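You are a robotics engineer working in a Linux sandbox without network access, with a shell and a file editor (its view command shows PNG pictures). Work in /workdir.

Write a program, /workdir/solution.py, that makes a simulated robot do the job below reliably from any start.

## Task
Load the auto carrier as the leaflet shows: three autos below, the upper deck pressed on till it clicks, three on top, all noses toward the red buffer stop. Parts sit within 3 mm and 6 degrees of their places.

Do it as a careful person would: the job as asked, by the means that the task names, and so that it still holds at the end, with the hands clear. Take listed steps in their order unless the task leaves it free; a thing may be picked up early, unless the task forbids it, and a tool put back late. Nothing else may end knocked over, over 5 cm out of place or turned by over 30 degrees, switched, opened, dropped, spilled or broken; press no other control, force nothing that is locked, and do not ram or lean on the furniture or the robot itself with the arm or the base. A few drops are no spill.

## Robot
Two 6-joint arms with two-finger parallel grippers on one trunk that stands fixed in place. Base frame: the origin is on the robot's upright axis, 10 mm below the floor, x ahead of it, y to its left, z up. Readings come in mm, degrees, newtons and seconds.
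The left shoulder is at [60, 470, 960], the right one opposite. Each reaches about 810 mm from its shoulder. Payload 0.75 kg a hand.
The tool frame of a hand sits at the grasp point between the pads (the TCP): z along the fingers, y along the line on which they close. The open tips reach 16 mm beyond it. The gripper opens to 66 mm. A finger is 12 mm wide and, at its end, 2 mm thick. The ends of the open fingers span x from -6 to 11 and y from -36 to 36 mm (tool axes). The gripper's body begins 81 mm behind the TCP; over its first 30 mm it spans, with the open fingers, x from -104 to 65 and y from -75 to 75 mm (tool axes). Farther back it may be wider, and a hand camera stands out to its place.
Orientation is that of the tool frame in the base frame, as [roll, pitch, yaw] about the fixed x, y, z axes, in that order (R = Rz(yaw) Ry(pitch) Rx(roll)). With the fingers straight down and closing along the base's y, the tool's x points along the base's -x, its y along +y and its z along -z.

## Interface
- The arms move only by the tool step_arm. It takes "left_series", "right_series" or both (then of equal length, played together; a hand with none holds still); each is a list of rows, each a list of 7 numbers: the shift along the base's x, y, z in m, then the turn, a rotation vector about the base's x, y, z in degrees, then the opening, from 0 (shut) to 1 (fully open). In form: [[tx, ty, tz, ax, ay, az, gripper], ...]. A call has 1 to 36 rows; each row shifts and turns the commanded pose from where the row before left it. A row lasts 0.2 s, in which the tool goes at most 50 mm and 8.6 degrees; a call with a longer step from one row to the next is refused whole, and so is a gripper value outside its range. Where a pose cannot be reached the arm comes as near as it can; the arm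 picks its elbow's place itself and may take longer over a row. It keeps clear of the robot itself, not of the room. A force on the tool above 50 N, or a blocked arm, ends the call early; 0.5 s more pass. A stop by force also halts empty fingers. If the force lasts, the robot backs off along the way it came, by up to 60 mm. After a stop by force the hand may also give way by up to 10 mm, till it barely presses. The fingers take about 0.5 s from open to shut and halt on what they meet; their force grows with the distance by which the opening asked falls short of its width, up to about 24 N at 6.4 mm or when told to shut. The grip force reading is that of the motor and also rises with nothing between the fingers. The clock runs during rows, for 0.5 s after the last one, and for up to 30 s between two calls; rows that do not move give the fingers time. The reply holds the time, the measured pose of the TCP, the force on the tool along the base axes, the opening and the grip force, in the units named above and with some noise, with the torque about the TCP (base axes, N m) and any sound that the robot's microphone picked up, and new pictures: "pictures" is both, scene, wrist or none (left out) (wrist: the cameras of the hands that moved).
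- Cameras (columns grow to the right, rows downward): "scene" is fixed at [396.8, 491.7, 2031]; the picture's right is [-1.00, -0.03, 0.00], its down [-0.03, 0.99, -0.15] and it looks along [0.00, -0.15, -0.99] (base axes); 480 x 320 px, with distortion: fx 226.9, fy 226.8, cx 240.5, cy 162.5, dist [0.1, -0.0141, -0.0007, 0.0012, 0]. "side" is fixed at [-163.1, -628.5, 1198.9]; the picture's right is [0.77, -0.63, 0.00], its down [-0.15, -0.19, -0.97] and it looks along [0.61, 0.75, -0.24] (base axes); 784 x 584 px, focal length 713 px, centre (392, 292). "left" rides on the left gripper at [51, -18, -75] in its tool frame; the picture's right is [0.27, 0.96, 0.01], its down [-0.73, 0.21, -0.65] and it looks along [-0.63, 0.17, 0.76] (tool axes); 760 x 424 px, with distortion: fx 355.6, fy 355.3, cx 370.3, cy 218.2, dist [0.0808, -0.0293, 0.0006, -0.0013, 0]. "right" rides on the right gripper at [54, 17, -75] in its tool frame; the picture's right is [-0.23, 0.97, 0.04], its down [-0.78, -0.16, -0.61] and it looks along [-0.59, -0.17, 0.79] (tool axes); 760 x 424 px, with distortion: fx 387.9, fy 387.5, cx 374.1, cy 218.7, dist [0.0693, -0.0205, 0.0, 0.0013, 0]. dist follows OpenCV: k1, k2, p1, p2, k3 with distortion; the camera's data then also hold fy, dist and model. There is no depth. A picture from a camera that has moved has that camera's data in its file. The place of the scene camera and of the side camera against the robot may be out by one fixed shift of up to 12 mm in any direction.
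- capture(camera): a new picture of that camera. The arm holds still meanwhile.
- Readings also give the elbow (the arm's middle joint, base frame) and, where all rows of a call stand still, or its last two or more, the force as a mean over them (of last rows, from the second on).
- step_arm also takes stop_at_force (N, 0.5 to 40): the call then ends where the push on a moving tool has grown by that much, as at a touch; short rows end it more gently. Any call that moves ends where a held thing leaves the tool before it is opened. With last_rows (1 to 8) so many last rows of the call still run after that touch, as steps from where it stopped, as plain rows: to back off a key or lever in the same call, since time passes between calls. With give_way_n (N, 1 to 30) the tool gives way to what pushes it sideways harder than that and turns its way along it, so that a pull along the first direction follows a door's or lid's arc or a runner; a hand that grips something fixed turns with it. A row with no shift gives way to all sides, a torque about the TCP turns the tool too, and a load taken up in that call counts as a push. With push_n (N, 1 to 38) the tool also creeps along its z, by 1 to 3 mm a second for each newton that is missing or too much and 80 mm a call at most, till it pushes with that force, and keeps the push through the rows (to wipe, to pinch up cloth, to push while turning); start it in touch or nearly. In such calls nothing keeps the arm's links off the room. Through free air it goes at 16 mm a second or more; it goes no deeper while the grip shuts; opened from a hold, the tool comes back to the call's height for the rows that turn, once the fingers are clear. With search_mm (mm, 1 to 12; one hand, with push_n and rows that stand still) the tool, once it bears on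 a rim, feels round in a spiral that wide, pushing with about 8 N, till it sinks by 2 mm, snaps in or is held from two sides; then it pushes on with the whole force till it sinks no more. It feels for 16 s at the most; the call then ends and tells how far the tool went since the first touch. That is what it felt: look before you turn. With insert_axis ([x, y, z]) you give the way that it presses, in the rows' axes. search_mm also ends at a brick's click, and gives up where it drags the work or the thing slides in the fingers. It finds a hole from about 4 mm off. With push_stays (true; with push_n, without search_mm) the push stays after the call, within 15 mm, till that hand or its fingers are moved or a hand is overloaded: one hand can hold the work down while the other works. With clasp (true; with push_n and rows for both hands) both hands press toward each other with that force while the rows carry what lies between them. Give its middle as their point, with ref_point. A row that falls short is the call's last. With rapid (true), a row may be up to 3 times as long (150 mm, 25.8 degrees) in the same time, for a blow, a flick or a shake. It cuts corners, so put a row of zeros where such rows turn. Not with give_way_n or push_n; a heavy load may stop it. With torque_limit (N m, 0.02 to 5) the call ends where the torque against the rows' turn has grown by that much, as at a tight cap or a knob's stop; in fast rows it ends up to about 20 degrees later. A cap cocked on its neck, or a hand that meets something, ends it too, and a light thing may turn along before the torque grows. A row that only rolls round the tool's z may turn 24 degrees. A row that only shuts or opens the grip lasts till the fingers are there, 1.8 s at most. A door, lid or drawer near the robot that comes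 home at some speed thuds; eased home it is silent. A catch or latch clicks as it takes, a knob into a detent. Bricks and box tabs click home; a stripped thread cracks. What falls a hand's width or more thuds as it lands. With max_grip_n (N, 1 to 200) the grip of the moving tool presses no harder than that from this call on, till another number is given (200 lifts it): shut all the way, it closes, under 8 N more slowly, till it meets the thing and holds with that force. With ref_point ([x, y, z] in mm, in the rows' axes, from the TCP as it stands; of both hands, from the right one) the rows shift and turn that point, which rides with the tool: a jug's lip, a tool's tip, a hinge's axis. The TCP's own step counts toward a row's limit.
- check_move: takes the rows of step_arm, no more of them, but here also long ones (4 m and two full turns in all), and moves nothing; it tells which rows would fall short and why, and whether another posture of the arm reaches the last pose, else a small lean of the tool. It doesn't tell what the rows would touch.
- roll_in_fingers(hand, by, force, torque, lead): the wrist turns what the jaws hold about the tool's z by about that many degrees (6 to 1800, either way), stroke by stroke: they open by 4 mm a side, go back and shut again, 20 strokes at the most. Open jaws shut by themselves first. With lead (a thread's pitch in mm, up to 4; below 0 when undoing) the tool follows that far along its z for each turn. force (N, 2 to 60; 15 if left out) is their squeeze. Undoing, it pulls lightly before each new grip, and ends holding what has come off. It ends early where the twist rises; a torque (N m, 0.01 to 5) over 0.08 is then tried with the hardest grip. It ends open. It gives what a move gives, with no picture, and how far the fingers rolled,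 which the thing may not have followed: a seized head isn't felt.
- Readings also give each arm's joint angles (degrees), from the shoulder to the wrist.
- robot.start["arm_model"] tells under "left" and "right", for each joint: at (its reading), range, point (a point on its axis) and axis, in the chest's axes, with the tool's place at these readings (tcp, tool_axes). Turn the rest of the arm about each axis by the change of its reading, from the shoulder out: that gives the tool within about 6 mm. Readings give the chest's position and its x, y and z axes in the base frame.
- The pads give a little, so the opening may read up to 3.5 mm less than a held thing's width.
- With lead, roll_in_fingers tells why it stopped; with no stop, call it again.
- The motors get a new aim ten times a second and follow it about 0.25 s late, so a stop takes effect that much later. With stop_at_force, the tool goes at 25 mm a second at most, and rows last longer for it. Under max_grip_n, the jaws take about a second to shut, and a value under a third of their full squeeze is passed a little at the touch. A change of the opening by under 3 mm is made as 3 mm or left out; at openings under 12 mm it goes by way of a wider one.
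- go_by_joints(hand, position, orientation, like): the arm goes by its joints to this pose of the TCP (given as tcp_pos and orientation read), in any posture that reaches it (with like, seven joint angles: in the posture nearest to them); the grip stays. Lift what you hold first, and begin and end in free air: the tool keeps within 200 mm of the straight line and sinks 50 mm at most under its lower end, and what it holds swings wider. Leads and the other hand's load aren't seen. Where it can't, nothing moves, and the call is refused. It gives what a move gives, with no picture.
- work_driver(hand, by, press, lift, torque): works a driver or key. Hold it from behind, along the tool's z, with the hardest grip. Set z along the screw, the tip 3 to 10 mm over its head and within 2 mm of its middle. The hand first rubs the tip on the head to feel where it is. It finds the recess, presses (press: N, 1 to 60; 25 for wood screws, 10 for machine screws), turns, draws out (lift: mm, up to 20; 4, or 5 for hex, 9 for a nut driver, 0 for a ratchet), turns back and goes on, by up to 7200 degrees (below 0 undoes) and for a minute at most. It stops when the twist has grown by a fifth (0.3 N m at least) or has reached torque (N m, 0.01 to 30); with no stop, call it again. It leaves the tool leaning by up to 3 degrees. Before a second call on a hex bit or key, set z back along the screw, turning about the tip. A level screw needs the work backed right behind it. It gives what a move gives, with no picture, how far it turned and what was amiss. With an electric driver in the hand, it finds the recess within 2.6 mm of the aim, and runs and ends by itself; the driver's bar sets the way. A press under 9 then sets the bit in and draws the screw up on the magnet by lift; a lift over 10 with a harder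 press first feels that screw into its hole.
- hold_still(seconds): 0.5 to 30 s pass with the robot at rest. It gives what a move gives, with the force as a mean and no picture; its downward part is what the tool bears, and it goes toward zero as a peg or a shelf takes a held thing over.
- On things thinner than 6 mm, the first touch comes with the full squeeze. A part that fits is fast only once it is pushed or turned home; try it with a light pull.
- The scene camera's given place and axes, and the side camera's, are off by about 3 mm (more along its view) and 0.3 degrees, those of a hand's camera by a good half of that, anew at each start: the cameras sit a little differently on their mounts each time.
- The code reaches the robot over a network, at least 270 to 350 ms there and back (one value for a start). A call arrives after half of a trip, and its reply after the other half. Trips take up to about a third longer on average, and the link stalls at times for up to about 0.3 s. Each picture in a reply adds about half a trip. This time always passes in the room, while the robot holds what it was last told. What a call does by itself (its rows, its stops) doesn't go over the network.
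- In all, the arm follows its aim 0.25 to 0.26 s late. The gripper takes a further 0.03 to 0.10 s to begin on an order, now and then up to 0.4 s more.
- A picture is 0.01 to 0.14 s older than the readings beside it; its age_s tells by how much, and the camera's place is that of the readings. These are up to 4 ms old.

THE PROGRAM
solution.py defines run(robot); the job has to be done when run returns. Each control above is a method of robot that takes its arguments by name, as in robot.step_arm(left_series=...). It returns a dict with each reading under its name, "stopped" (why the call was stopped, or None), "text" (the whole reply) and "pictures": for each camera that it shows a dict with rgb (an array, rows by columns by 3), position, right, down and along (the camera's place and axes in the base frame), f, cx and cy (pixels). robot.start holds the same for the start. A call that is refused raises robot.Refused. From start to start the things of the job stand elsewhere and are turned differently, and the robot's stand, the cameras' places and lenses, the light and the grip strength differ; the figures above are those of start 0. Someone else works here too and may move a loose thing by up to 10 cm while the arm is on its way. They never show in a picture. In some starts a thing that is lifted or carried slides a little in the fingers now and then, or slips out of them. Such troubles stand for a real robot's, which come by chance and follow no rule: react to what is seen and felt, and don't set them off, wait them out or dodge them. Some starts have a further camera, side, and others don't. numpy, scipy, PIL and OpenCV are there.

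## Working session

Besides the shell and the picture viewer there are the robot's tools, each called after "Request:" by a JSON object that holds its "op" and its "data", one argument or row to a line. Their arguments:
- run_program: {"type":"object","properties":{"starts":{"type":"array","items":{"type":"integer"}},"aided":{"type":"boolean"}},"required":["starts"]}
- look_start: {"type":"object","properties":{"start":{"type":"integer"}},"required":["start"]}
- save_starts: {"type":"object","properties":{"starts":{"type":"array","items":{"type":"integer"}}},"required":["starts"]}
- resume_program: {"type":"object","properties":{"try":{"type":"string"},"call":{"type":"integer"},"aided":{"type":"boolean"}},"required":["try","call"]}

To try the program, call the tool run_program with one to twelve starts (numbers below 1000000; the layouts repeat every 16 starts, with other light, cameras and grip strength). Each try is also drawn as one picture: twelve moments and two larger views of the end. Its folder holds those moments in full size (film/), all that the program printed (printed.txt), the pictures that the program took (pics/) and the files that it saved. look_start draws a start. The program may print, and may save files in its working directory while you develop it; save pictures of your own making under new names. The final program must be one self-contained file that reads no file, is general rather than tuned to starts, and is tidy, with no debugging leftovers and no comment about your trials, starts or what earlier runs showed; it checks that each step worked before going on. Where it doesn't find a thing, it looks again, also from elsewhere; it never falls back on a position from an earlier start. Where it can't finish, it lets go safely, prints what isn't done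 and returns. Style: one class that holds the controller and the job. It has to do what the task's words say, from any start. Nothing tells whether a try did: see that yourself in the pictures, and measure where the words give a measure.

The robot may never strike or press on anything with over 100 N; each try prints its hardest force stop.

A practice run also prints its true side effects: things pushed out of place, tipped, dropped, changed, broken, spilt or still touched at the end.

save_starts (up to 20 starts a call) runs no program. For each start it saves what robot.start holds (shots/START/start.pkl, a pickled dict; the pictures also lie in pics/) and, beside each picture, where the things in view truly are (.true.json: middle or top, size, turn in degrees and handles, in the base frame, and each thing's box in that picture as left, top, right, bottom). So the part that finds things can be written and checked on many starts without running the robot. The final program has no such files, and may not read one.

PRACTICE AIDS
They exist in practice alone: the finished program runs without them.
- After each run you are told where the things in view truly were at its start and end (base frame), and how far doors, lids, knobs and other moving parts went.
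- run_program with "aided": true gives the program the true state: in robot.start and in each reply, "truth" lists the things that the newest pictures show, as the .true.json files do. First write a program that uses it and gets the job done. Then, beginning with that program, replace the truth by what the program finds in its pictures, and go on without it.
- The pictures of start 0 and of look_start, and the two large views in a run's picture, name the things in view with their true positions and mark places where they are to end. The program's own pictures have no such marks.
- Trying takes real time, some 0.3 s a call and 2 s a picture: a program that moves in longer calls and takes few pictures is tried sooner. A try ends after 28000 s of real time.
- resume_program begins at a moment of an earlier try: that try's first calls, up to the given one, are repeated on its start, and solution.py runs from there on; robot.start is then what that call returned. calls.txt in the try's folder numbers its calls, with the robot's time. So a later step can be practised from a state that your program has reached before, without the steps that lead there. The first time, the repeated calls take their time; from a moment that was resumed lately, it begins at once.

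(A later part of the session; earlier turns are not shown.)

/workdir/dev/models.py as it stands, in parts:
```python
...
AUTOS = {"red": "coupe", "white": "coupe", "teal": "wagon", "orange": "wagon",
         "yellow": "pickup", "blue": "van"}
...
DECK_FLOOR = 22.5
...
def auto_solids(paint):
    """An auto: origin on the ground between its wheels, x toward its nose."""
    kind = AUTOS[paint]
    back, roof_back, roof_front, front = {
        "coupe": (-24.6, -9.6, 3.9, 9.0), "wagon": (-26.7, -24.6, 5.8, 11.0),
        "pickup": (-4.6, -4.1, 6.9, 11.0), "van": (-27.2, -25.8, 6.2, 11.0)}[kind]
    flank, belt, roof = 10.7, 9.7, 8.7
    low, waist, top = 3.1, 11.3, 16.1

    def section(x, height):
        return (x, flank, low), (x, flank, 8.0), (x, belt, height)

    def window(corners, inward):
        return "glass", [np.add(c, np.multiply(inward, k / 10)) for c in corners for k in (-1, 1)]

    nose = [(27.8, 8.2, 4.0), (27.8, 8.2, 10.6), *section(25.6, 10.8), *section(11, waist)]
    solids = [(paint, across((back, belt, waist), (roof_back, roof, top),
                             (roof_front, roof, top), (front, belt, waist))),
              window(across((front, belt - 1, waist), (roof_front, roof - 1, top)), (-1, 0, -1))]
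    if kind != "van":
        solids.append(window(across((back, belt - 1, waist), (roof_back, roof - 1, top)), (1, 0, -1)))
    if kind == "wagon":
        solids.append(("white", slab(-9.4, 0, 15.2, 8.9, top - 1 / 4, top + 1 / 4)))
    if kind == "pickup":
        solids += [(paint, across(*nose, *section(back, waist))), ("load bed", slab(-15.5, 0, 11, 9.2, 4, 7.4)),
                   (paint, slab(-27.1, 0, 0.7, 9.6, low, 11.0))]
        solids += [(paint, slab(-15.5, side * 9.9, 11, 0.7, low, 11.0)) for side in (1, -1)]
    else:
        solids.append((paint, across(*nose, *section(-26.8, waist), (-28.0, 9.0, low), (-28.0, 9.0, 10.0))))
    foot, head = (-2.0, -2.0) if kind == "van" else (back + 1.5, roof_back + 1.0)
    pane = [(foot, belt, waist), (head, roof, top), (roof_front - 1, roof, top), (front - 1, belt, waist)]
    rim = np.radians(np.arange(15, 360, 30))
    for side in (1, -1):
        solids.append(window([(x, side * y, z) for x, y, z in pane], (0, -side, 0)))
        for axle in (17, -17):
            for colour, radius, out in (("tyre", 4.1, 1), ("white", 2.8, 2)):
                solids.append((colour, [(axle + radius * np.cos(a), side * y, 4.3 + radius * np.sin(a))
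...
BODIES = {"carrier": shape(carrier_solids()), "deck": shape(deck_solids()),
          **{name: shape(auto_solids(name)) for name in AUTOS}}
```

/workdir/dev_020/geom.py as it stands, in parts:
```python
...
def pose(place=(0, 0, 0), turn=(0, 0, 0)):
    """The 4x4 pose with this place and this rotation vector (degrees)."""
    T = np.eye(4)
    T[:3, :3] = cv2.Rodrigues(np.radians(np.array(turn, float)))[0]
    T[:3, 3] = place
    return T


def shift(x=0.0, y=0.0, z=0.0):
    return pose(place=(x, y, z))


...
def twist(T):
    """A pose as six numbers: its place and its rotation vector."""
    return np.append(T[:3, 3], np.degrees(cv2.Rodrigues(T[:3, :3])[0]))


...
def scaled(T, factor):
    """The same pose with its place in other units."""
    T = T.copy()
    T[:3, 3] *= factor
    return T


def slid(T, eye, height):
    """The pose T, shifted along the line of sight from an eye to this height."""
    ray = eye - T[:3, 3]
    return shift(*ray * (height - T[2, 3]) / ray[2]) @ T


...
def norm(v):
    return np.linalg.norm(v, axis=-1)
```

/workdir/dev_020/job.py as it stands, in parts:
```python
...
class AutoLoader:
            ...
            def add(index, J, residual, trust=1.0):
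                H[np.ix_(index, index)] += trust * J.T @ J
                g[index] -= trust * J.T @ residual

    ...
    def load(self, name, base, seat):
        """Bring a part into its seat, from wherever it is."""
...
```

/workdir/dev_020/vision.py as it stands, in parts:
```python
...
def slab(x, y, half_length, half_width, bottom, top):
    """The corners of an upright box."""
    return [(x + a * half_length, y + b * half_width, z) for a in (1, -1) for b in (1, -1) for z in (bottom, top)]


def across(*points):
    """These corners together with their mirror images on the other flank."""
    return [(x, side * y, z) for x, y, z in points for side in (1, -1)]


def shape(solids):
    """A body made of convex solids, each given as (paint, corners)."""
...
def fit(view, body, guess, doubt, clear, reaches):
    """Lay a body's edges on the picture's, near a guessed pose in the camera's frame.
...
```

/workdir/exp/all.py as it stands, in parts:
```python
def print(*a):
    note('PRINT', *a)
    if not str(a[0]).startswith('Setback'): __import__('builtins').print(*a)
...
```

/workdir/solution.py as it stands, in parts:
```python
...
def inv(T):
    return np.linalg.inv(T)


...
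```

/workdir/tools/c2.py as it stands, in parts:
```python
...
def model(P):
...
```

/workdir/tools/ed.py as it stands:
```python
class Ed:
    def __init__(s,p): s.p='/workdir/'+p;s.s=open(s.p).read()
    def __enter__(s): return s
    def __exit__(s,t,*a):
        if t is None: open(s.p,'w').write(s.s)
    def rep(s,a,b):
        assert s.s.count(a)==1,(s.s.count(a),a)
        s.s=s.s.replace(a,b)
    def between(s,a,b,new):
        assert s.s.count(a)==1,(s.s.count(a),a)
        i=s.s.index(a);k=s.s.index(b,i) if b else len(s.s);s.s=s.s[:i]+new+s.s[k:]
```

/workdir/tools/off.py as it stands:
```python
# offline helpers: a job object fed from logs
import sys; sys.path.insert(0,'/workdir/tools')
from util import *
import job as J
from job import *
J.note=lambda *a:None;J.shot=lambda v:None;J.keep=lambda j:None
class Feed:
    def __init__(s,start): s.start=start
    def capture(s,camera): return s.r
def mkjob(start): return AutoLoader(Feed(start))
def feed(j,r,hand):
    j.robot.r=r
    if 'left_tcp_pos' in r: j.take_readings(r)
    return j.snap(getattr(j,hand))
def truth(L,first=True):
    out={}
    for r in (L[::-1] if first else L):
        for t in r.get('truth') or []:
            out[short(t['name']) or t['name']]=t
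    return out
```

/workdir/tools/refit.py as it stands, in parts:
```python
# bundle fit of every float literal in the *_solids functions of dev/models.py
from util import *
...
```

View /workdir/view/a.png

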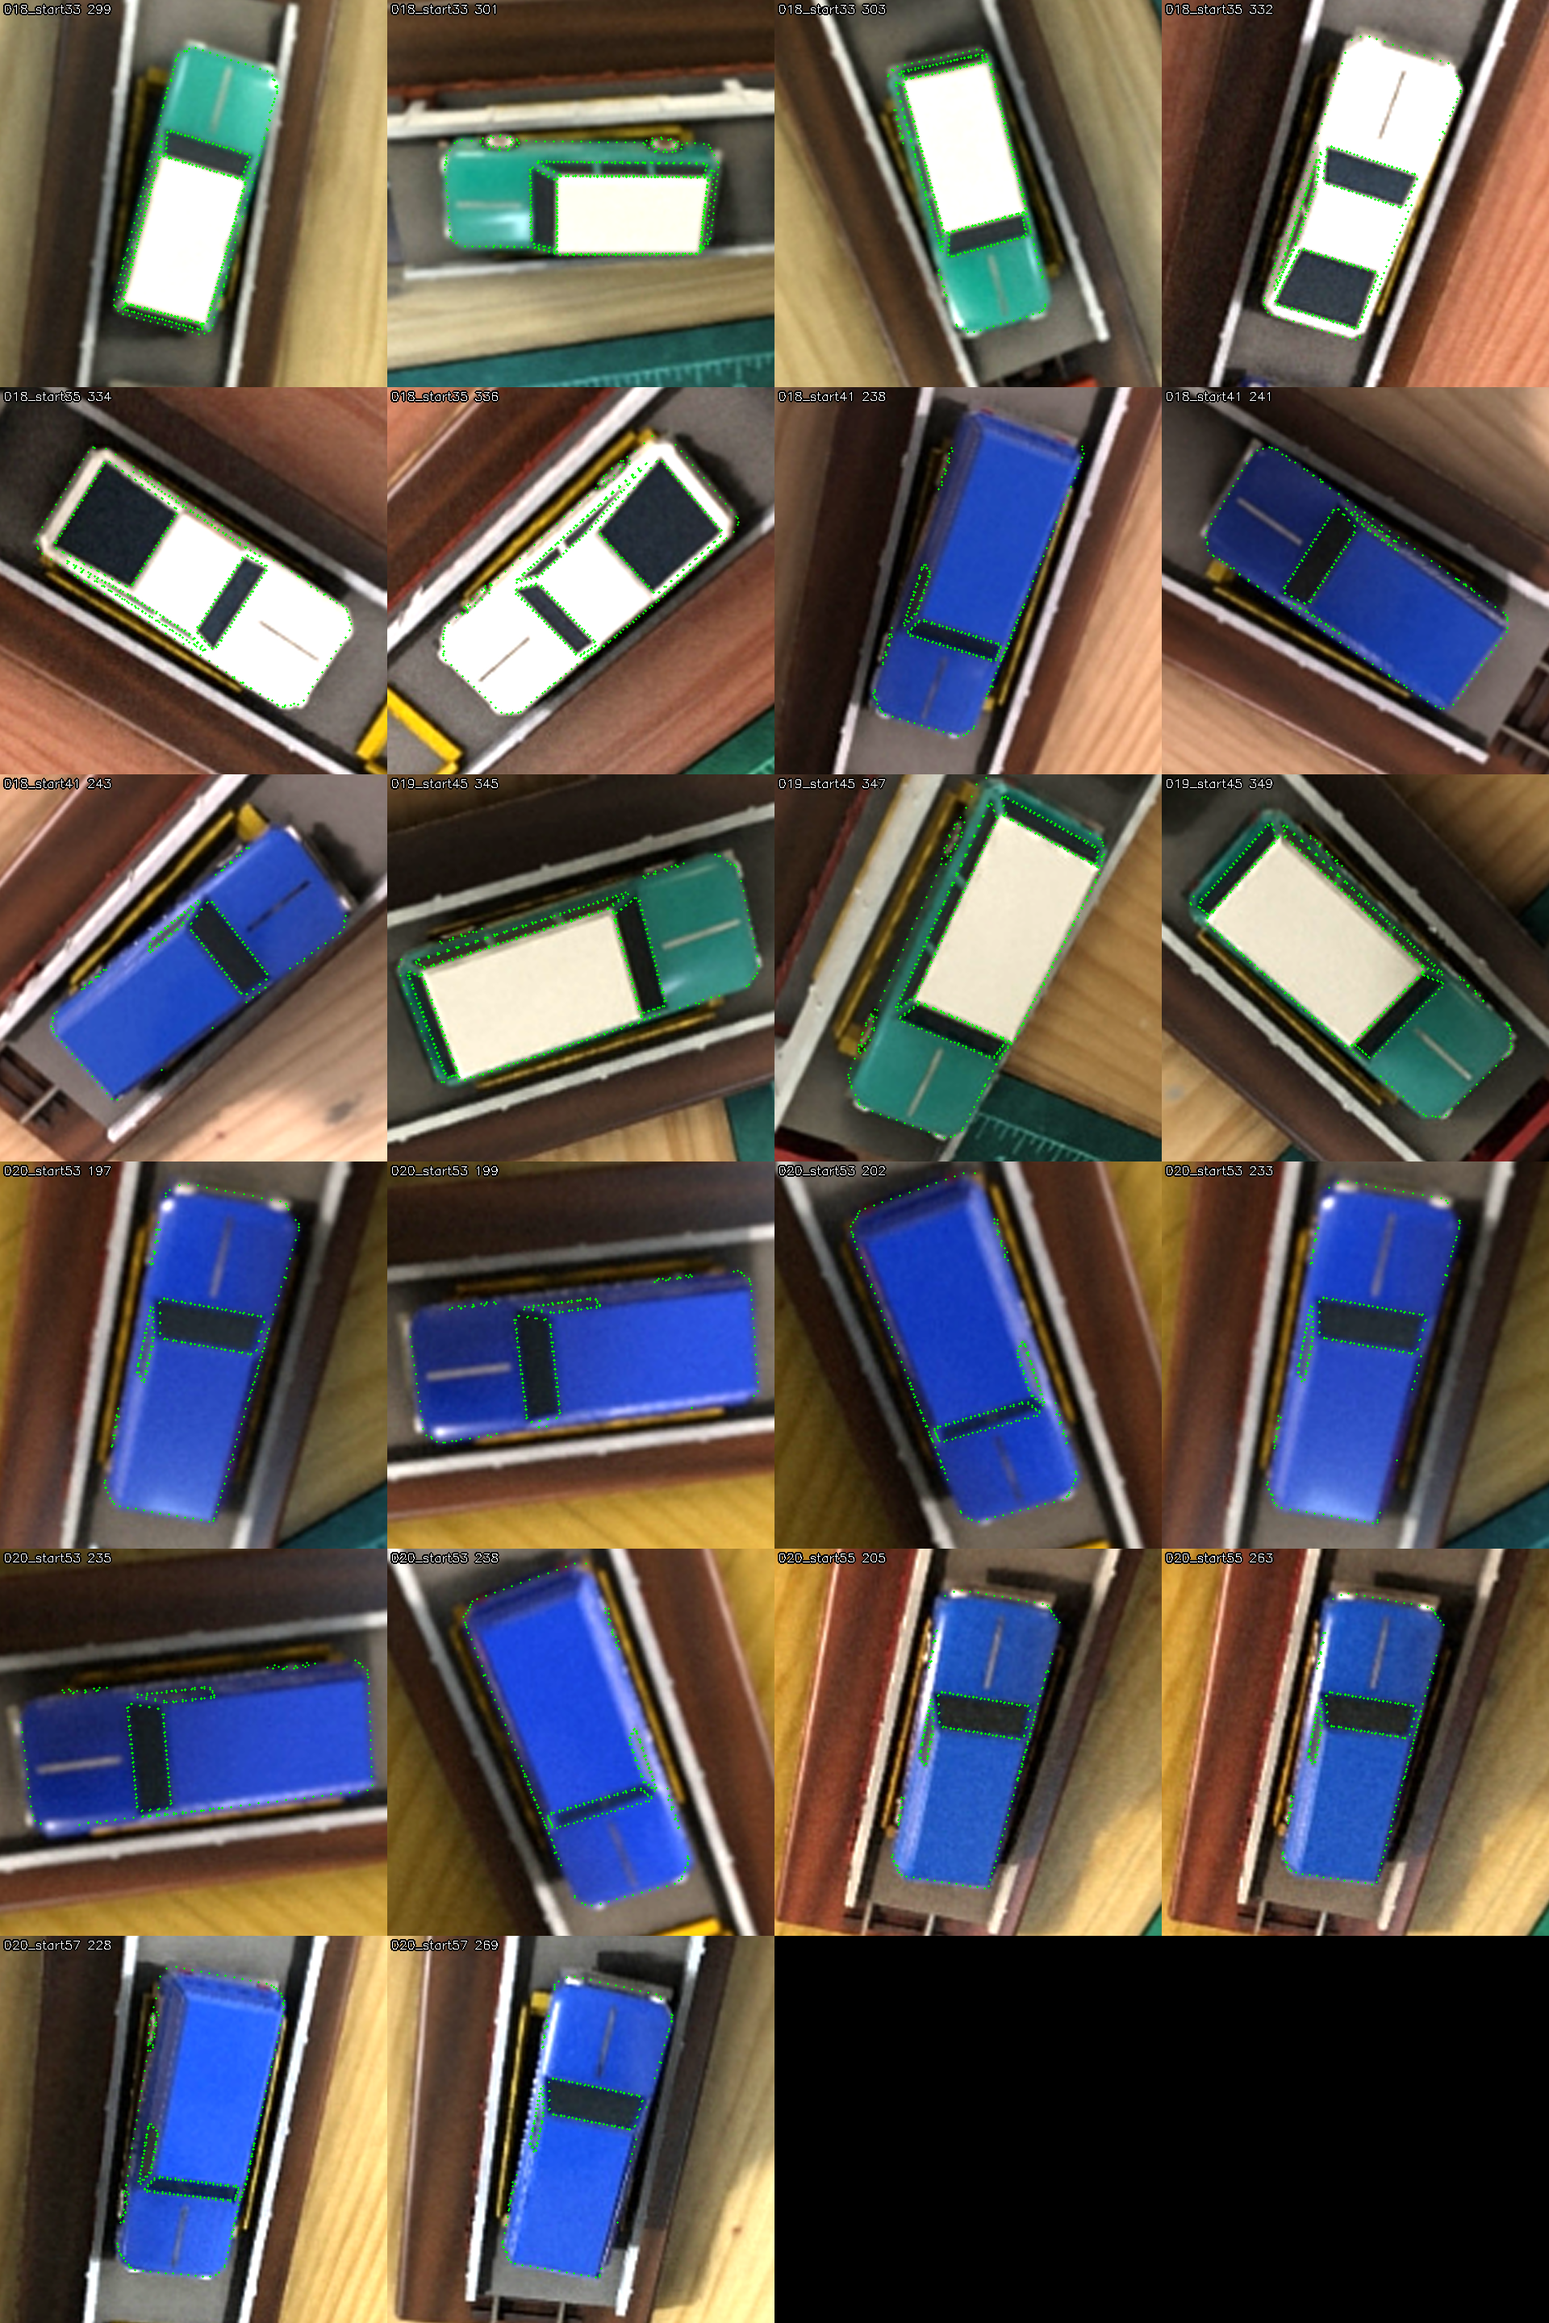

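```bash
cd /workdir; export OMP_NUM_THREADS=1 OPENBLAS_NUM_THREADS=1; cat > tools/a2.py <<'E'
import sys; sys.path.insert(0,'/workdir/tools')
from dv import *
from multiprocessing import Pool
D=pickle.load(open('/tmp/aA.pkl','rb'))+pickle.load(open('/tmp/aB.pkl','rb'))
for d in D: d['rgb']=cv2.imdecode(d.pop('jpg'),1)
def V(d,c='clear'): return Record(rgb=d['rgb'].astype(np.float32),K=d['K'],clear=np.unpackbits(d[c],-1))
for d in D:
    v=V(d,'bclear');B=fit(v,BODIES[d['base']],d['bfit'],(2,2,1,.7,.7,1.5),v.clear,(5,3,3)).pose
    x=(inv(B)@d['fit'])[0,3];d['seat']=B@shift(72*round(x/72),0,DECK_FLOOR*(d['base']=='deck'))
    e=inv(d['seat'])[:3,3];d['side']=np.degrees(np.arctan2(e[1],e[2]));d['fore']=np.degrees(np.arctan2(e[0],e[2]));d['good']=d['truth']['tilt']-d['car']['tilt']<=1 and norm((inv(d['seat'])@d['fit'])[:2,3])<6
def off(d,T):
    T=inv(d['seat'])@T@shift(z=6);o=twist(slid(T,inv(d['seat'])[:3,3],6));o[2]=T[2,3]-6;return o
def one(a,model=lambda n,P:BODIES[n]):
    k,P=a;d=D[k];v=V(d);g=np.random.default_rng(k);G=d['seat']@pose(g.normal(0,1,3)+(0,0,2),g.normal(0,1,3))
    f=fit(v,model(d['name'],P),G,(3,3,2,4,4,4),v.clear,(9,6,4,3));return f.share,*off(d,f.pose)
if __name__=='__main__':
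    np.set_printoptions(precision=2,suppress=True)
    R=np.array([one((k,0)) for k in range(len(D))]);G=np.array([d['good'] for d in D]);S=np.array([d['side'] for d in D])
    R2=R.copy();R2[:,[2,4,6]]*=np.sign(S)[:,None]
    for n in AUTOS:
        m=G&np.array([d['name']==n for d in D]);print(n,m.sum(),R2[m].mean(0),R2[m,1:].std(0),np.abs(R[m,1:]).max(0))
    for a,b in ((0,5),(5,10),(10,15),(15,25),(25,60)):
        m=G&(abs(S)>=a)&(abs(S)<b)
        if m.any(): print(a,b,m.sum(),R2[m].mean(0),R2[m,1:].std(0))
    for d,r in zip(D,R):
        if 1<d['truth']['tilt']<9: print(d['run'],d['i'],d['name'],d['truth']['tilt'],round(d['side']),r)
E
python3 tools/a2.py
```

```text
red 63 [ 0.67 -0.11 -0.12  0.26 -0.07  2.12 -0.67] [0.48 0.52 1.75 2.03 0.9  0.8 ] [1.03 1.27 4.36 5.72 4.02 2.16]
white 60 [ 0.71 -0.15 -0.19  0.8  -0.34  1.52 -0.45] [1.06 0.5  1.27 1.44 0.69 0.53] [4.5  1.38 3.44 3.44 3.41 1.69]
teal 44 [ 0.74  0.08 -0.09 -2.26  0.42  0.54 -0.22] [0.5  0.44 1.54 1.4  1.31 0.59] [1.17 1.05 5.36 5.66 3.49 1.89]
orange 48 [ 0.75 -0.18 -0.01 -2.49  0.01  0.66 -0.32] [0.48 0.42 1.4  1.69 1.65 0.53] [1.27 1.26 5.54 5.59 4.27 2.07]
yellow 31 [ 0.71  0.27 -0.14 -0.69 -0.43  0.51 -0.18] [0.48 0.45 1.08 1.93 0.87 0.55] [1.1  1.3  3.4  4.47 2.45 1.88]
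blue 58 [ 0.73  0.2  -0.4   1.12  1.46  0.17 -0.51] [0.4  0.57 1.46 2.91 2.29 0.74] [1.   1.51 7.09 6.79 8.39 2.22]
0 5 68 [ 0.67 -0.09 -0.08 -0.08  1.88  0.86 -0.34] [0.51 0.51 2.21 2.41 1.67 0.79]
5 10 161 [ 0.72 -0.01 -0.19 -0.23  0.29  1.02 -0.44] [0.72 0.53 2.06 1.59 1.66 0.64]
10 15 64 [ 0.75  0.1  -0.22 -1.   -1.49  1.14 -0.47] [0.62 0.46 1.75 1.4  1.36 0.62]
15 25 11 [ 0.77  0.06 -0.04 -0.49 -1.24  0.9  -0.44] [0.4  0.39 1.17 1.23 1.1  0.42]
018_start33 299 teal 6 4 [ 0.76 -0.44 -1.58  0.67 -2.96 -0.81 -6.38]
018_start33 301 teal 6 -22 [ 0.8   0.34 -1.1  -0.23 -2.65 -2.   -5.53]
018_start33 303 teal 6 -5 [ 0.68 -0.27 -1.38  1.09 -3.14 -2.96 -6.05]
018_start35 332 white 3 6 [ 0.73  2.79 -0.29  0.44  0.38 -1.75 -2.1 ]
018_start35 334 white 3 -4 [ 0.66  2.29  0.04  2.91 -0.06 -1.57 -1.39]
018_start35 336 white 3 -13 [ 0.73  2.    0.37  4.45 -0.68 -1.45 -0.89]
018_start41 238 blue 6 -5 [ 0.83 -1.05 -0.36  4.05 -3.51 -0.52 -4.19]
018_start41 241 blue 6 3 [ 0.73 -1.49 -1.09  0.35 -6.47 -2.16 -4.8 ]
018_start41 243 blue 6 13 [ 0.75 -1.81 -1.72  1.39 -6.08 -1.1  -4.99]
019_start45 345 teal 8 0 [ 0.83  0.67  0.59  0.54  8.55 -2.04  1.71]
019_start45 347 teal 8 -24 [ 0.81  1.07  1.38 -1.02  8.24 -2.25  1.52]
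019_start45 349 teal 8 -3 [ 0.71  0.89  0.92  0.38  9.81 -2.3   1.72]
020_start53 197 blue 3 7 [ 0.67  2.39  0.22  0.91  1.18 -2.46 -1.43]
020_start53 199 blue 3 -4 [ 0.58  2.46  0.6   0.03 -3.22  0.14  1.1 ]
020_start53 202 blue 3 4 [ 0.62  3.12  0.34  2.    5.31 -1.04 -0.63]
020_start53 233 blue 3 7 [ 0.66  3.23  0.52  1.39  0.3  -2.98 -0.73]
020_start53 235 blue 3 -4 [ 0.5   3.56  0.62  2.6   3.41 -4.52  0.14]
020_start53 238 blue 3 5 [ 0.6   4.14  0.56  2.12  4.92 -1.5  -0.74]
020_start55 205 blue 5 7 [ 0.74  0.82  0.    0.28  2.   -2.47  2.01]
020_start55 263 blue 5 7 [ 0.72  0.95  0.22 -0.54  2.34 -1.    1.69]
020_start57 228 blue 7 -6 [ 0.81  1.28 -0.5   1.98 -6.28 -0.88 -2.13]
020_start57 269 blue 5 6 [ 0.68  0.43 -1.19  1.05 -0.84 -3.14 -3.32]
```

```bash
cd /workdir; export OMP_NUM_THREADS=1 OPENBLAS_NUM_THREADS=1; cat > tools/a3.py <<'E'
import sys; sys.path.insert(0,'/workdir/tools')
from a2 import *
import time,json
P0=dict(flank=10.7,belt=9.7,roof=8.7,low=3.1,hip=8.0,waist=11.3,top=16.1,nx=27.8,ny=8.2,nz=10.6,mx=25.6,mz=10.8,tx=26.8,ex=28.0,ey=9.0,ez=10.0,wi=1.0,wj=1.0,
  coupe0=-24.6,coupe1=-9.6,coupe2=3.9,coupe3=9.0,wagon0=-26.7,wagon1=-24.6,wagon2=5.8,wagon3=11.0,wagonw=8.9,wagonh=.25,pickup0=-4.6,pickup1=-4.1,pickup2=6.9,pickup3=11.0,van0=-27.2,van1=-25.8,van2=6.2,van3=11.0,vant=0,coupet=0,wagont=0,pickupt=0,strip=0,sa=13,sb=24.5,sw=.3,bump=0,bx=29,bw=9.5,bz=4.5)
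@cache
def mk(paint,P):
    P=dict(P);p=Record(**P);kind=AUTOS[paint]
    back,roof_back,roof_front,front=[P[kind+str(i)] for i in range(4)]
    flank,belt,roof,low,waist,top=p.flank,p.belt,p.roof,p.low,p.waist,p.top+P[kind+'t']
    def section(x, height): return (x, flank, low), (x, flank, p.hip), (x, belt, height)
    def window(corners, inward): return "glass", [np.add(c, np.multiply(inward, k / 10)) for c in corners for k in (-1, 1)]
    nose = [(p.nx, p.ny, 4.0), (p.nx, p.ny, p.nz), *section(p.mx, p.mz), *section(11, waist)]
    solids = [(paint, across((back, belt, waist), (roof_back, roof, top),(roof_front, roof, top), (front, belt, waist))),
              window(across((front, belt - p.wi, waist), (roof_front, roof - p.wj, top)), (-1, 0, -1))]
    if kind != "van": solids.append(window(across((back, belt - p.wi, waist), (roof_back, roof - p.wj, top)), (1, 0, -1)))
    if kind == "wagon": solids.append(("white", slab((roof_back+roof_front)/2, 0, (roof_front-roof_back)/2, p.wagonw, top - 1 / 4, top + p.wagonh)))
    if kind == "pickup":
        solids += [(paint, across(*nose, *section(back, waist))), ("load bed", slab(-15.5, 0, 11, 9.2, 4, 7.4)),(paint, slab(-27.1, 0, 0.7, 9.6, low, 11.0))]
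        solids += [(paint, slab(-15.5, side * 9.9, 11, 0.7, low, 11.0)) for side in (1, -1)]
    else: solids.append((paint, across(*nose, *section(-p.tx, waist), (-p.ex, p.ey, low), (-p.ex, p.ey, p.ez))))
    if p.strip: solids.append(("sill",slab((p.sa+p.sb)/2,0,(p.sb-p.sa)/2,p.sw,waist-1,waist)))
    if p.bump: solids.append(("sill",slab(p.bx-1,0,1,p.bw,low,p.bz)))
    foot, head = (-2.0, -2.0) if kind == "van" else (back + 1.5, roof_back + 1.0)
    pane = [(foot, belt, waist), (head, roof, top), (roof_front - 1, roof, top), (front - 1, belt, waist)]
    rim = np.radians(np.arange(15, 360, 30))
    for side in (1, -1):
        solids.append(window([(x, side * y, z) for x, y, z in pane], (0, -side, 0)))
        for axle in (17, -17):
            for colour, radius, out in (("tyre", 4.1, 1), ("white", 2.8, 2)):
                solids.append((colour, [(axle + radius * np.cos(a), side * y, 4.3 + radius * np.sin(a)) for a in rim for y in (7 + out, flank + out / 10)]))
    return shape(solids)
def two(a): return one(a,mk)
if __name__=='__main__':
    np.set_printoptions(precision=2,suppress=True)
    pool=Pool(2);t0=time.time();idx=[k for k,d in enumerate(D) if d['good']]
    def obj(P,kind=None):
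        R=np.array(pool.map(two,[(k,tuple(P.items())) for k in idx if kind in (None,AUTOS[D[k]['name']])]));r=np.sqrt((R[:,1:]**2).mean(0))
        return R[:,0].mean()-.03*r@(.5,1,.3,.5,.5,1.5),(R[:,0].mean().round(3),r)
    P=P0|(json.load(open('/tmp/aP.json')) if os.path.exists('/tmp/aP.json') else {});print(obj(P))
    for ch in (dict(strip=1),dict(bump=1)): print(ch,obj(P|ch))
    P|=eval(sys.argv[2])
    for k in P0:
        if k in('strip','bump') or k in('sa','sb','sw') and not P['strip'] or k in('bx','bw','bz') and not P['bump']: continue
        kind=next((n for n in AUTOS.values() if k.startswith(n)),None);best=obj(P,kind)[0]
        for sg in (1,-1):
            ok=False
            while True:
                Q=P|{k:round(P[k]+sg*float(sys.argv[1])*(.4 if k in('sw','wagonh') else 1),2)};o,i=obj(Q,kind)
                if o<=best+.002: break
                P,best,ok=Q,o,True;print(k,P[k],end='; ',flush=True);json.dump(P,open('/tmp/aP.json','w'))
            if ok: break
    print(obj(P),time.time()-t0)
E
rm -f /tmp/aP.json; python3 tools/a3.py .3 '{}'
```

```text
(np.float64(0.5756795089857092), (np.float64(0.716), array([0.65, 0.54, 2.07, 2.11, 1.88, 0.79])))
{'strip': 1} (np.float64(0.5667283919865205), (np.float64(0.703), array([0.65, 0.53, 2.07, 1.99, 1.88, 0.75])))
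{'bump': 1} (np.float64(0.5607581073005262), (np.float64(0.699), array([0.65, 0.54, 1.99, 2.1 , 1.81, 0.79])))
flank 11.0; belt 9.4; belt 9.1; waist 11.6; wi 0.7; coupe0 -24.9; coupe0 -25.2; coupe1 -9.3; coupe2 4.2; wagon0 -27.0; wagon1 -24.9; wagon2 6.1; wagonw 8.6; pickup0 -4.3; pickup3 10.7; van2 6.5; vant 0.3; coupet 0.3; (np.float64(0.6640756410659325), (np.float64(0.789), array([0.66, 0.49, 1.95, 2.09, 1.44, 0.67]))) 229.68445706367493
```

```bash
cd /workdir; export OMP_NUM_THREADS=1 OPENBLAS_NUM_THREADS=1; sed -i 's/best+.002/best+.001/; s/-.03\*r@/-.05*r@/' tools/a3.py; (python3 tools/a3.py .3 '{}';  python3 tools/a3.py .2 '{}') | sed 's/np.float64//g'
```

```text
((0.5806415293114743), ((0.789), array([0.66, 0.49, 1.95, 2.09, 1.44, 0.67])))
{'strip': 1} ((0.5649662645168098), ((0.773), array([0.66, 0.49, 1.94, 2.06, 1.43, 0.67])))
{'bump': 1} ((0.5584147587033088), ((0.765), array([0.66, 0.49, 1.93, 2.08, 1.42, 0.66])))
belt 8.8; belt 8.5; hip 8.3; top 15.8; nx 28.1; nx 28.4; nz 10.3; nz 10.0; tx 26.5; wi 0.4; wi 0.1; wi -0.2; wagon0 -26.7; wagon1 -24.6; wagonh 0.13; pickup2 7.2; pickup3 11.0; van0 -26.9; wagont 0.3; pickupt -0.3; ((0.648828020847863), ((0.836), array([0.64, 0.5 , 1.8 , 1.81, 1.  , 0.66]))) 231.46794414520264
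((0.648828020847863), ((0.836), array([0.64, 0.5 , 1.8 , 1.81, 1.  , 0.66])))
{'strip': 1} ((0.6278430130614159), ((0.814), array([0.64, 0.49, 1.81, 1.79, 1.  , 0.66])))
{'bump': 1} ((0.6281711625062234), ((0.817), array([0.64, 0.5 , 1.78, 1.83, 1.03, 0.66])))
flank 10.8; ny 8.0; coupe0 -25.0; wagon0 -26.5; wagon3 10.8; pickup1 -3.9; van0 -27.1; wagont 0.5; pickupt -0.1; ((0.6597546419260012), ((0.839), array([0.66, 0.49, 1.52, 1.67, 1.  , 0.65]))) 216.26373839378357
```

```bash
cd /workdir; export OMP_NUM_THREADS=1 OPENBLAS_NUM_THREADS=1; python3 - <<'E'
import re
s=open('tools/a3.py').read()
s=s.replace("p.flank,p.belt,p.roof,","p.flank,p.cab,p.cab,").replace("(x, belt, height)","(x, p.belt, height)").replace("P0=dict(","P0=dict(cab=8.6,bedw=9.2,bedz=7.4,wall=10.6,wallz=11.0,gate=27.1,gatew=9.6,pf=1.5,ph=1.0,pr=1.0,pn=1.0,pb=0,pt=0,vanp=-2,")
s=s.replace('slab(-15.5, 0, 11, 9.2, 4, 7.4)),(paint, slab(-27.1, 0, 0.7, 9.6, low, 11.0))','slab(-15.5, 0, 11, p.bedw, 4, p.bedz)),(paint, slab(-p.gate, 0, 0.7, p.gatew, low, p.wallz))').replace('side * 9.9, 11, 0.7, low, 11.0','side * (p.wall+p.bedw)/2, 11, (p.wall-p.bedw)/2, low, p.wallz')
s=s.replace('(-2.0, -2.0) if','(p.vanp,p.vanp) if').replace('(back + 1.5, roof_back + 1.0)','(back + p.pf, roof_back + p.ph)').replace('pane = [(foot, belt, waist), (head, roof, top), (roof_front - 1, roof, top), (front - 1, belt, waist)]','pane = [(foot, belt, waist+p.pb), (head, roof, top-p.pt), (roof_front - p.pr, roof, top-p.pt), (front - p.pn, belt, waist+p.pb)]')
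s=s.replace("    for ch in (dict(strip=1),dict(bump=1)): print(ch,obj(P|ch))\n","")
open('tools/a3.py','w').write(s)
E
python3 tools/a3.py .3 '{}' | sed 's/np.float64//g'; python3 tools/a3.py .15 '{}' | sed 's/np.float64//g'; cat /tmp/aP.json
```

```text
((0.6429013569867008), ((0.826), array([0.66, 0.5 , 1.41, 1.88, 0.99, 0.65])))
vanp -1.7; vanp -1.4; ((0.6444279430661658), ((0.827), array([0.66, 0.5 , 1.42, 1.84, 0.99, 0.66]))) 302.82264709472656
Still running in the background as job /tmp/bash_jobs.1000/ec7cede41bec (pid 8792).
```

```bash
tail -n +3 /tmp/bash_jobs.1000/ec7cede41bec/stdout
```

```text
((0.6444279430661658), ((0.827), array([0.66, 0.5 , 1.42, 1.84, 0.99, 0.66])))
((0.6444279430661658), ((0.827), array([0.66, 0.5 , 1.42, 1.84, 0.99, 0.66]))) 303.5879373550415
{"cab": 8.6, "bedw": 9.2, "bedz": 7.4, "wall": 10.6, "wallz": 11.0, "gate": 27.1, "gatew": 9.6, "pf": 1.5, "ph": 1.0, "pr": 1.0, "pn": 1.0, "pb": 0, "pt": 0, "vanp": -1.4, "flank": 10.8, "belt": 8.5, "roof": 8.7, "low": 3.1, "hip": 8.3, "waist": 11.6, "top": 15.8, "nx": 28.4, "ny": 8.0, "nz": 10.0, "mx": 25.6, "mz": 10.8, "tx": 26.5, "ex": 28.0, "ey": 9.0, "ez": 10.0, "wi": -0.2, "wj": 1.0, "coupe0": -25.0, "coupe1": -9.3, "coupe2": 4.2, "coupe3": 9.0, "wagon0": -26.5, "wagon1": -24.6, "wagon2": 6.1, "wagon3": 10.8, "wagonw": 8.6, "wagonh": 0.13, "pickup0": -4.3, "pickup1": -3.9, "pickup2": 7.2, "pickup3": 11.0, "van0": -27.1, "van1": -25.8, "van2": 6.5, "van3": 11.0, "vant": 0.3, "coupet": 0.3, "wagont": 0.5, "pickupt": -0.1, "strip": 0, "sa": 13, "sb": 24.5, "sw": 0.3, "bump": 0, "bx": 29, "bw": 9.5, "bz": 4.5}
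```

```bash
cd /workdir; export OMP_NUM_THREADS=1 OPENBLAS_NUM_THREADS=1; python3 - <<'E'
import sys; sys.path.insert(0,'tools')
from ed import Ed
with Ed('dev/models.py') as e:
    e.rep('''    back, roof_back, roof_front, front = {
        "coupe": (-24.6, -9.6, 3.9, 9.0), "wagon": (-26.7, -24.6, 5.8, 11.0),
        "pickup": (-4.6, -4.1, 6.9, 11.0), "van": (-27.2, -25.8, 6.2, 11.0)}[kind]
    flank, belt, roof = 10.7, 9.7, 8.7
    low, waist, top = 3.1, 11.3, 16.1
''','''    back, roof_back, roof_front, front, top = {
        "coupe": (-25.0, -9.3, 4.2, 9.0, 16.1), "wagon": (-26.5, -24.6, 6.1, 10.8, 16.3),
        "pickup": (-4.3, -3.9, 7.2, 11.0, 15.7), "van": (-27.1, -25.8, 6.5, 11.0, 16.1)}[kind]
    flank, belt, roof = 10.8, 8.5, 8.7
    low, waist = 3.1, 11.6
''')
    e.rep("(x, flank, 8.0)","(x, flank, 8.3)")
    e.rep("(27.8, 8.2, 4.0), (27.8, 8.2, 10.6)","(28.4, 8.0, 4.0), (28.4, 8.0, 10.0)")
    e.rep("(front, belt - 1, waist)","(front, roof, waist)")
    e.rep("(back, belt - 1, waist)","(back, roof, waist)")
    e.rep("slab(-9.4, 0, 15.2, 8.9, top - 1 / 4, top + 1 / 4)","slab(-9.25, 0, 15.35, 8.6, top - 1 / 4, top + 1 / 8)")
    e.rep("section(-26.8, waist)","section(-26.5, waist)")
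    e.rep("(-2.0, -2.0) if","(-1.4, -1.4) if")
E
python3 tools/a2.py
```

```text
red 63 [ 0.84  0.04  0.01 -0.77 -0.44  0.16 -0.31] [0.5  0.47 1.27 1.64 1.04 0.71] [1.13 1.02 5.32 5.66 3.16 1.71]
white 60 [ 0.89 -0.02 -0.07  0.05 -0.38 -0.44 -0.17] [1.05 0.44 0.87 1.35 0.65 0.52] [4.33 0.85 2.73 3.22 1.88 1.37]
teal 44 [ 0.83  0.17 -0.12 -1.61 -0.41 -0.74  0.05] [0.55 0.44 0.99 1.23 0.7  0.57] [1.35 1.15 3.51 4.09 2.17 1.64]
orange 48 [ 0.84 -0.14 -0.01 -2.06 -0.73 -0.35 -0.21] [0.55 0.45 1.   1.55 0.84 0.49] [1.34 1.33 4.35 4.35 2.07 1.53]
yellow 31 [ 0.79  0.2  -0.1  -0.89 -0.86 -0.14 -0.02] [0.52 0.45 0.76 1.32 0.63 0.55] [1.22 1.3  2.14 2.76 1.54 1.52]
blue 58 [ 0.81  0.14 -0.26  0.31 -0.12 -0.07 -0.36] [0.41 0.56 1.03 2.03 1.32 0.72] [0.99 1.35 3.98 5.42 4.28 2.13]
0 5 68 [ 0.86 -0.05 -0.06 -0.62  0.64 -0.37 -0.15] [0.54 0.47 1.54 1.57 1.1  0.65]
5 10 161 [ 0.84  0.04 -0.11 -0.65 -0.43 -0.22 -0.22] [0.72 0.5  1.24 1.4  0.93 0.64]
10 15 64 [ 0.82  0.18 -0.1  -1.03 -1.4  -0.17 -0.18] [0.62 0.47 1.34 1.33 0.94 0.59]
15 25 11 [ 0.77  0.07  0.02 -1.05 -1.93 -0.26 -0.14] [0.41 0.4  0.69 1.   0.97 0.37]
018_start33 299 teal 6 4 [ 0.89 -0.18 -1.7   1.36 -3.76 -3.33 -6.29]
018_start33 301 teal 6 -22 [ 0.77  0.42 -1.28  0.62 -2.24 -3.41 -5.79]
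018_start33 303 teal 6 -5 [ 0.81 -0.23 -1.27  1.14 -2.01 -3.94 -6.25]
018_start35 332 white 3 6 [ 0.91  2.93 -0.38  0.82 -0.56 -3.49 -1.77]
018_start35 334 white 3 -4 [ 0.94  2.44  0.05  0.65  0.97 -3.89 -1.62]
018_start35 336 white 3 -13 [ 0.79  2.21  0.23  1.81 -0.2  -3.98 -1.41]
018_start41 238 blue 6 -5 [ 0.83 -0.93 -0.46  1.08 -3.48 -1.93 -4.28]
018_start41 241 blue 6 3 [ 0.79 -1.38 -1.08  1.23 -3.08 -4.24 -4.62]
018_start41 243 blue 6 13 [ 0.73 -1.42 -1.05  2.84 -2.93 -4.26 -5.68]
019_start45 345 teal 8 0 [ 0.85  0.54  0.53  0.58  7.46 -1.93  1.85]
019_start45 347 teal 8 -24 [ 0.77  0.89  1.39 -1.2   9.42 -2.07  1.75]
019_start45 349 teal 8 -3 [ 0.86  0.59  0.71  0.59  8.1  -1.3   1.8 ]
020_start53 197 blue 3 7 [ 0.81  2.42  0.37  1.77 -0.93 -3.29 -0.22]
020_start53 199 blue 3 -4 [ 0.79  2.57  0.29  0.34  1.56 -1.73  0.33]
020_start53 202 blue 3 4 [ 0.8   2.91  0.36  0.28 -2.38 -1.95 -0.5 ]
020_start53 233 blue 3 7 [ 0.85  3.2   0.61  1.33 -2.61 -3.35 -0.24]
020_start53 235 blue 3 -4 [ 0.72  3.53  0.48  1.93 -4.97 -2.87  0.13]
020_start53 238 blue 3 5 [ 0.77  3.95  0.68  0.46 -2.07 -2.76 -0.31]
020_start55 205 blue 5 7 [ 0.76  0.82  0.22  0.29  2.77 -2.95  2.43]
020_start55 263 blue 5 7 [ 0.78  1.2   0.63  0.64  4.33 -2.99  1.87]
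020_start57 228 blue 7 -6 [ 0.81  1.21 -0.34  0.71 -4.85 -1.31 -2.17]
020_start57 269 blue 5 6 [ 0.83  0.6  -1.17  2.33 -2.63 -4.6  -2.82]
```

```bash
cd /workdir; export OMP_NUM_THREADS=1 OPENBLAS_NUM_THREADS=1; grep -n "10.8, 8.5, 8.7" dev/models.py; cat > /tmp/a.py <<'E'
import sys; sys.path.insert(0,'/workdir/tools')
from a2 import *
np.set_printoptions(precision=2,suppress=True,linewidth=200)
R=np.array([one((k,0)) for k in range(len(D))]);G=np.array([d['good'] for d in D]);B=np.array([1<d['truth']['tilt']-d['car']['tilt'] for d in D])
for tol in [(2.6,2.4,9,6.5,4.2,2.7),(3,2.8,12,7.5,4,2.7),(3,2.8,12,8,3.6,2.6)]:
    n=norm(R[:,1:]/tol);print(tol,np.median(n[G]).round(2),np.sort(n[G])[-14:],np.sort(n[B])[:10])
for k in np.nonzero(G&(n>1))[0]: print(D[k]['run'],D[k]['i'],D[k]['name'],D[k]['truth']['tilt'],R[k])
E
python3 /tmp/a.py
cat > /tmp/b.py <<'E'
import sys,re; sys.path.insert(0,'/workdir/tools')
from d2 import *
np.set_printoptions(precision=2,suppress=True,linewidth=200)
f=lambda l:[float(v) for v in re.findall(r'-?\d+\.\d*',l)]
A=[]
for d in D:
    if d['kind']!='see': continue
    for l in open(f"runs/{d['run']}/notes.txt"):
        if l.split()[:3]==[str(d['i']),'seated?','deck']:
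            o=f(l);v=V(d);T=fit(v,BODIES['deck'],d['fit'],(2,2,1,.7,.7,1.5),v.clear,(7,5,4,3)).pose
            b=shift(z=DECK_FLOOR);O=d['pose']@scaled(d['fit'],d['scale'])@b;N=d['pose']@scaled(T,d['scale'])@b;eye=d['pose'][:3,3];z=O[2,3]-o[2]
            tg=slid(O,eye,z)@inv(pose((o[0],o[1],0),o[3:]));n=twist(inv(tg)@slid(N,eye,z));n[2]=N[2,3]-z;A.append([*o,*n]);break
A=np.array(A);A=A[abs(A[:,5])<1];print(len(A),A.mean(0),A.std(0),A.min(0),A.max(0),sep='\n')
E
python3 /tmp/b.py
```

```text
54:    flank, belt, roof = 10.8, 8.5, 8.7
(2.6, 2.4, 9, 6.5, 4.2, 2.7) 0.49 [0.89 0.89 0.9  0.92 0.93 0.94 0.98 1.08 1.14 1.14 1.2  1.33 1.39 1.68] [0.99 1.11 1.24 1.25 1.26 1.29 1.31 1.37 1.39 1.42]
(3, 2.8, 12, 7.5, 4, 2.7) 0.44 [0.83 0.84 0.84 0.85 0.86 0.88 0.91 1.03 1.05 1.13 1.16 1.16 1.21 1.45] [0.86 0.99 1.15 1.16 1.18 1.18 1.24 1.25 1.26 1.28]
(3, 2.8, 12, 8, 3.6, 2.6) 0.45 [0.85 0.87 0.87 0.88 0.88 0.9  0.95 1.02 1.12 1.15 1.21 1.21 1.27 1.45] [0.82 1.01 1.11 1.17 1.17 1.2  1.24 1.24 1.24 1.26]
018_start43 265 white 0 [ 0.93  3.37  0.71 -0.87 -2.38 -0.68  0.06]
019_start54 235 blue 1 [ 0.72  0.83  0.33  2.91 -2.9  -3.37 -0.8 ]
020_start53 344 white 0 [ 0.77  3.24  0.62 -0.79 -2.36 -0.41 -0.23]
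020_start58 220 blue 1 [ 0.83 -0.17  0.19  0.75 -2.78 -4.28 -0.66]
020_start59 251 white 0 [ 0.94 -4.33 -0.36  0.11 -0.07 -0.12  0.3 ]
020_start60 54 red 0 [ 0.84  0.02  0.78 -2.41 -5.66  0.92  1.53]
020_start61 50 red 1 [ 0.84  1.04  0.07 -5.32 -1.21 -3.16  1.53]
29
[ 0.01 -0.15  1.64  0.11  0.05  0.02  0.01 -0.17  1.35  0.2   0.05  0.03]
[0.6  0.89 0.45 1.21 0.25 0.15 0.61 0.73 0.43 0.96 0.21 0.15]
[-1.43 -2.02  0.8  -2.3  -0.5  -0.4  -1.48 -1.95  0.49 -1.67 -0.44 -0.39]
[1.24 1.48 2.47 2.22 0.79 0.29 1.26 1.13 2.15 1.56 0.76 0.3 ]
```

```bash
cd /workdir; python3 tools/hist.py 020_start62 165 205 1 2>&1 | grep -v upper | head -20; grep -h "miss" runs/01[89]_*/notes.txt runs/020_*/notes.txt | python3 -c "
import sys,re,numpy as np
A=np.array([[float(v) for v in re.findall(r'-?\d+\.\d*',l)] for l in sys.stdin if ' miss ' in l]);m=np.abs(A[:,[0,1,4]]).max(1);print(len(m),np.sort(m)[-25:])"; cat dev/geom.py | sed -n 1,113p
```

```text
171 auto carrier [468, 225, 826, -5, 1] -> [468, 223, 829, -5, 6]
171 red model coupe [399, 232, 848, -5, 1] -> [398, 226, 850, -5, 6]
171 orange model wagon [468, 225, 848, -5, 1] -> [467, 220, 851, -5, 6]
171 yellow model pickup [537, 219, 849, -5, 1] -> [536, 214, 852, -5, 6]
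172 auto carrier [468, 223, 829, -5, 6] -> [468, 225, 826, -5, 1]
172 red model coupe [398, 226, 850, -5, 6] -> [399, 231, 848, -5, 1]
172 orange model wagon [467, 220, 851, -5, 6] -> [468, 219, 851, -6, 14]
172 yellow model pickup [536, 214, 852, -5, 6] -> [537, 218, 849, -6, 1]
671 [2.   2.06 2.08 2.09 2.09 2.11 2.14 2.16 2.27 2.3  2.3  2.33 2.34 2.47
 2.48 2.53 2.61 2.67 2.79 2.9  3.08 3.81 4.13 6.2  7.8 ]
from functools import cache
from itertools import permutations, product
from types import SimpleNamespace as Record

import cv2
import numpy as np
from scipy.spatial import ConvexHull
from scipy.spatial.transform import Rotation

# ---- BEGIN
# ----------------------------------------------------------------- poses

def pose(place=(0, 0, 0), turn=(0, 0, 0)):
    """The 4x4 pose with this place and this rotation vector (degrees)."""
    T = np.eye(4)
    T[:3, :3] = cv2.Rodrigues(np.radians(np.array(turn, float)))[0]
    T[:3, 3] = place
    return T


def shift(x=0.0, y=0.0, z=0.0):
    return pose(place=(x, y, z))


def turn(x=0.0, y=0.0, z=0.0):
    return pose(turn=(x, y, z))


def inv(T):
    return np.linalg.inv(T)


def apply(T, points):
    return np.asarray(points, float) @ T[:3, :3].T + T[:3, 3]


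def twist(T):
    """A pose as six numbers: its place and its rotation vector."""
    return np.append(T[:3, 3], np.degrees(cv2.Rodrigues(T[:3, :3])[0]))


def gap(A, B):
    """The shift and the turn, both in base axes, that lead from pose A to pose B."""
    return np.append(B[:3, 3] - A[:3, 3], np.degrees(cv2.Rodrigues(B[:3, :3] @ A[:3, :3].T)[0]))


def moved(T, step):
    """The pose T after a shift and a turn that are given in base axes."""
    return pose(T[:3, 3] + step[:3], step[3:]) @ scaled(T, 0)


def scaled(T, factor):
    """The same pose with its place in other units."""
    T = T.copy()
    T[:3, 3] *= factor
    return T


def slid(T, eye, height):
    """The pose T, shifted along the line of sight from an eye to this height."""
    ray = eye - T[:3, 3]
    return shift(*ray * (height - T[2, 3]) / ray[2]) @ T


def in_line(A, B):
    """Whether two poses in a camera's frame lie well apart on one line of sight."""
    return norm(gap(A, scaled(B, A[2, 3] / B[2, 3]))[:3]) < 5 and abs(A[2, 3] - B[2, 3]) > 7


def lever(reach):
    """The 6x6 matrix that carries a small shift and turn over to a point this far away."""
    x, y, z = np.radians(reach)
    A = np.eye(6)
    A[:3, 3:] = [[0, z, -y], [-z, 0, x], [y, -x, 0]]
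    return A


def axes(T):
    """The 6x6 matrix that turns a shift and turn from a pose's own axes into the outer ones."""
    A = np.zeros((6, 6))
    A[:3, :3] = A[3:, 3:] = T[:3, :3]
    return A


def heading(T):
    return np.degrees(np.arctan2(T[1, 0], T[0, 0]))


def facing(T, like):
    """The pose T, turned end for end if that brings its heading nearer to another's."""
    return T if T[:3, 0] @ like[:3, 0] > 0 else T @ turn(z=180)


def tilt(T):
    return np.degrees(np.arccos(np.clip(T[2, 2], -1, 1)))


def side_of(T):
    """The quarter turn by which a pose is most nearly rolled over about its length."""
    return 90 * round(np.degrees(np.arctan2(T[2, 1], T[2, 2])) / 90)


def around(place, radius):
    """A level grid of points around a place."""
    return place + radius / 2 * np.array([(x, y, 0) for x, y in product(range(-2, 3), repeat=2)])


def amended(record, **changes):
    return Record(**vars(record) | changes)


def norm(v):
    return np.linalg.norm(v, axis=-1)
```

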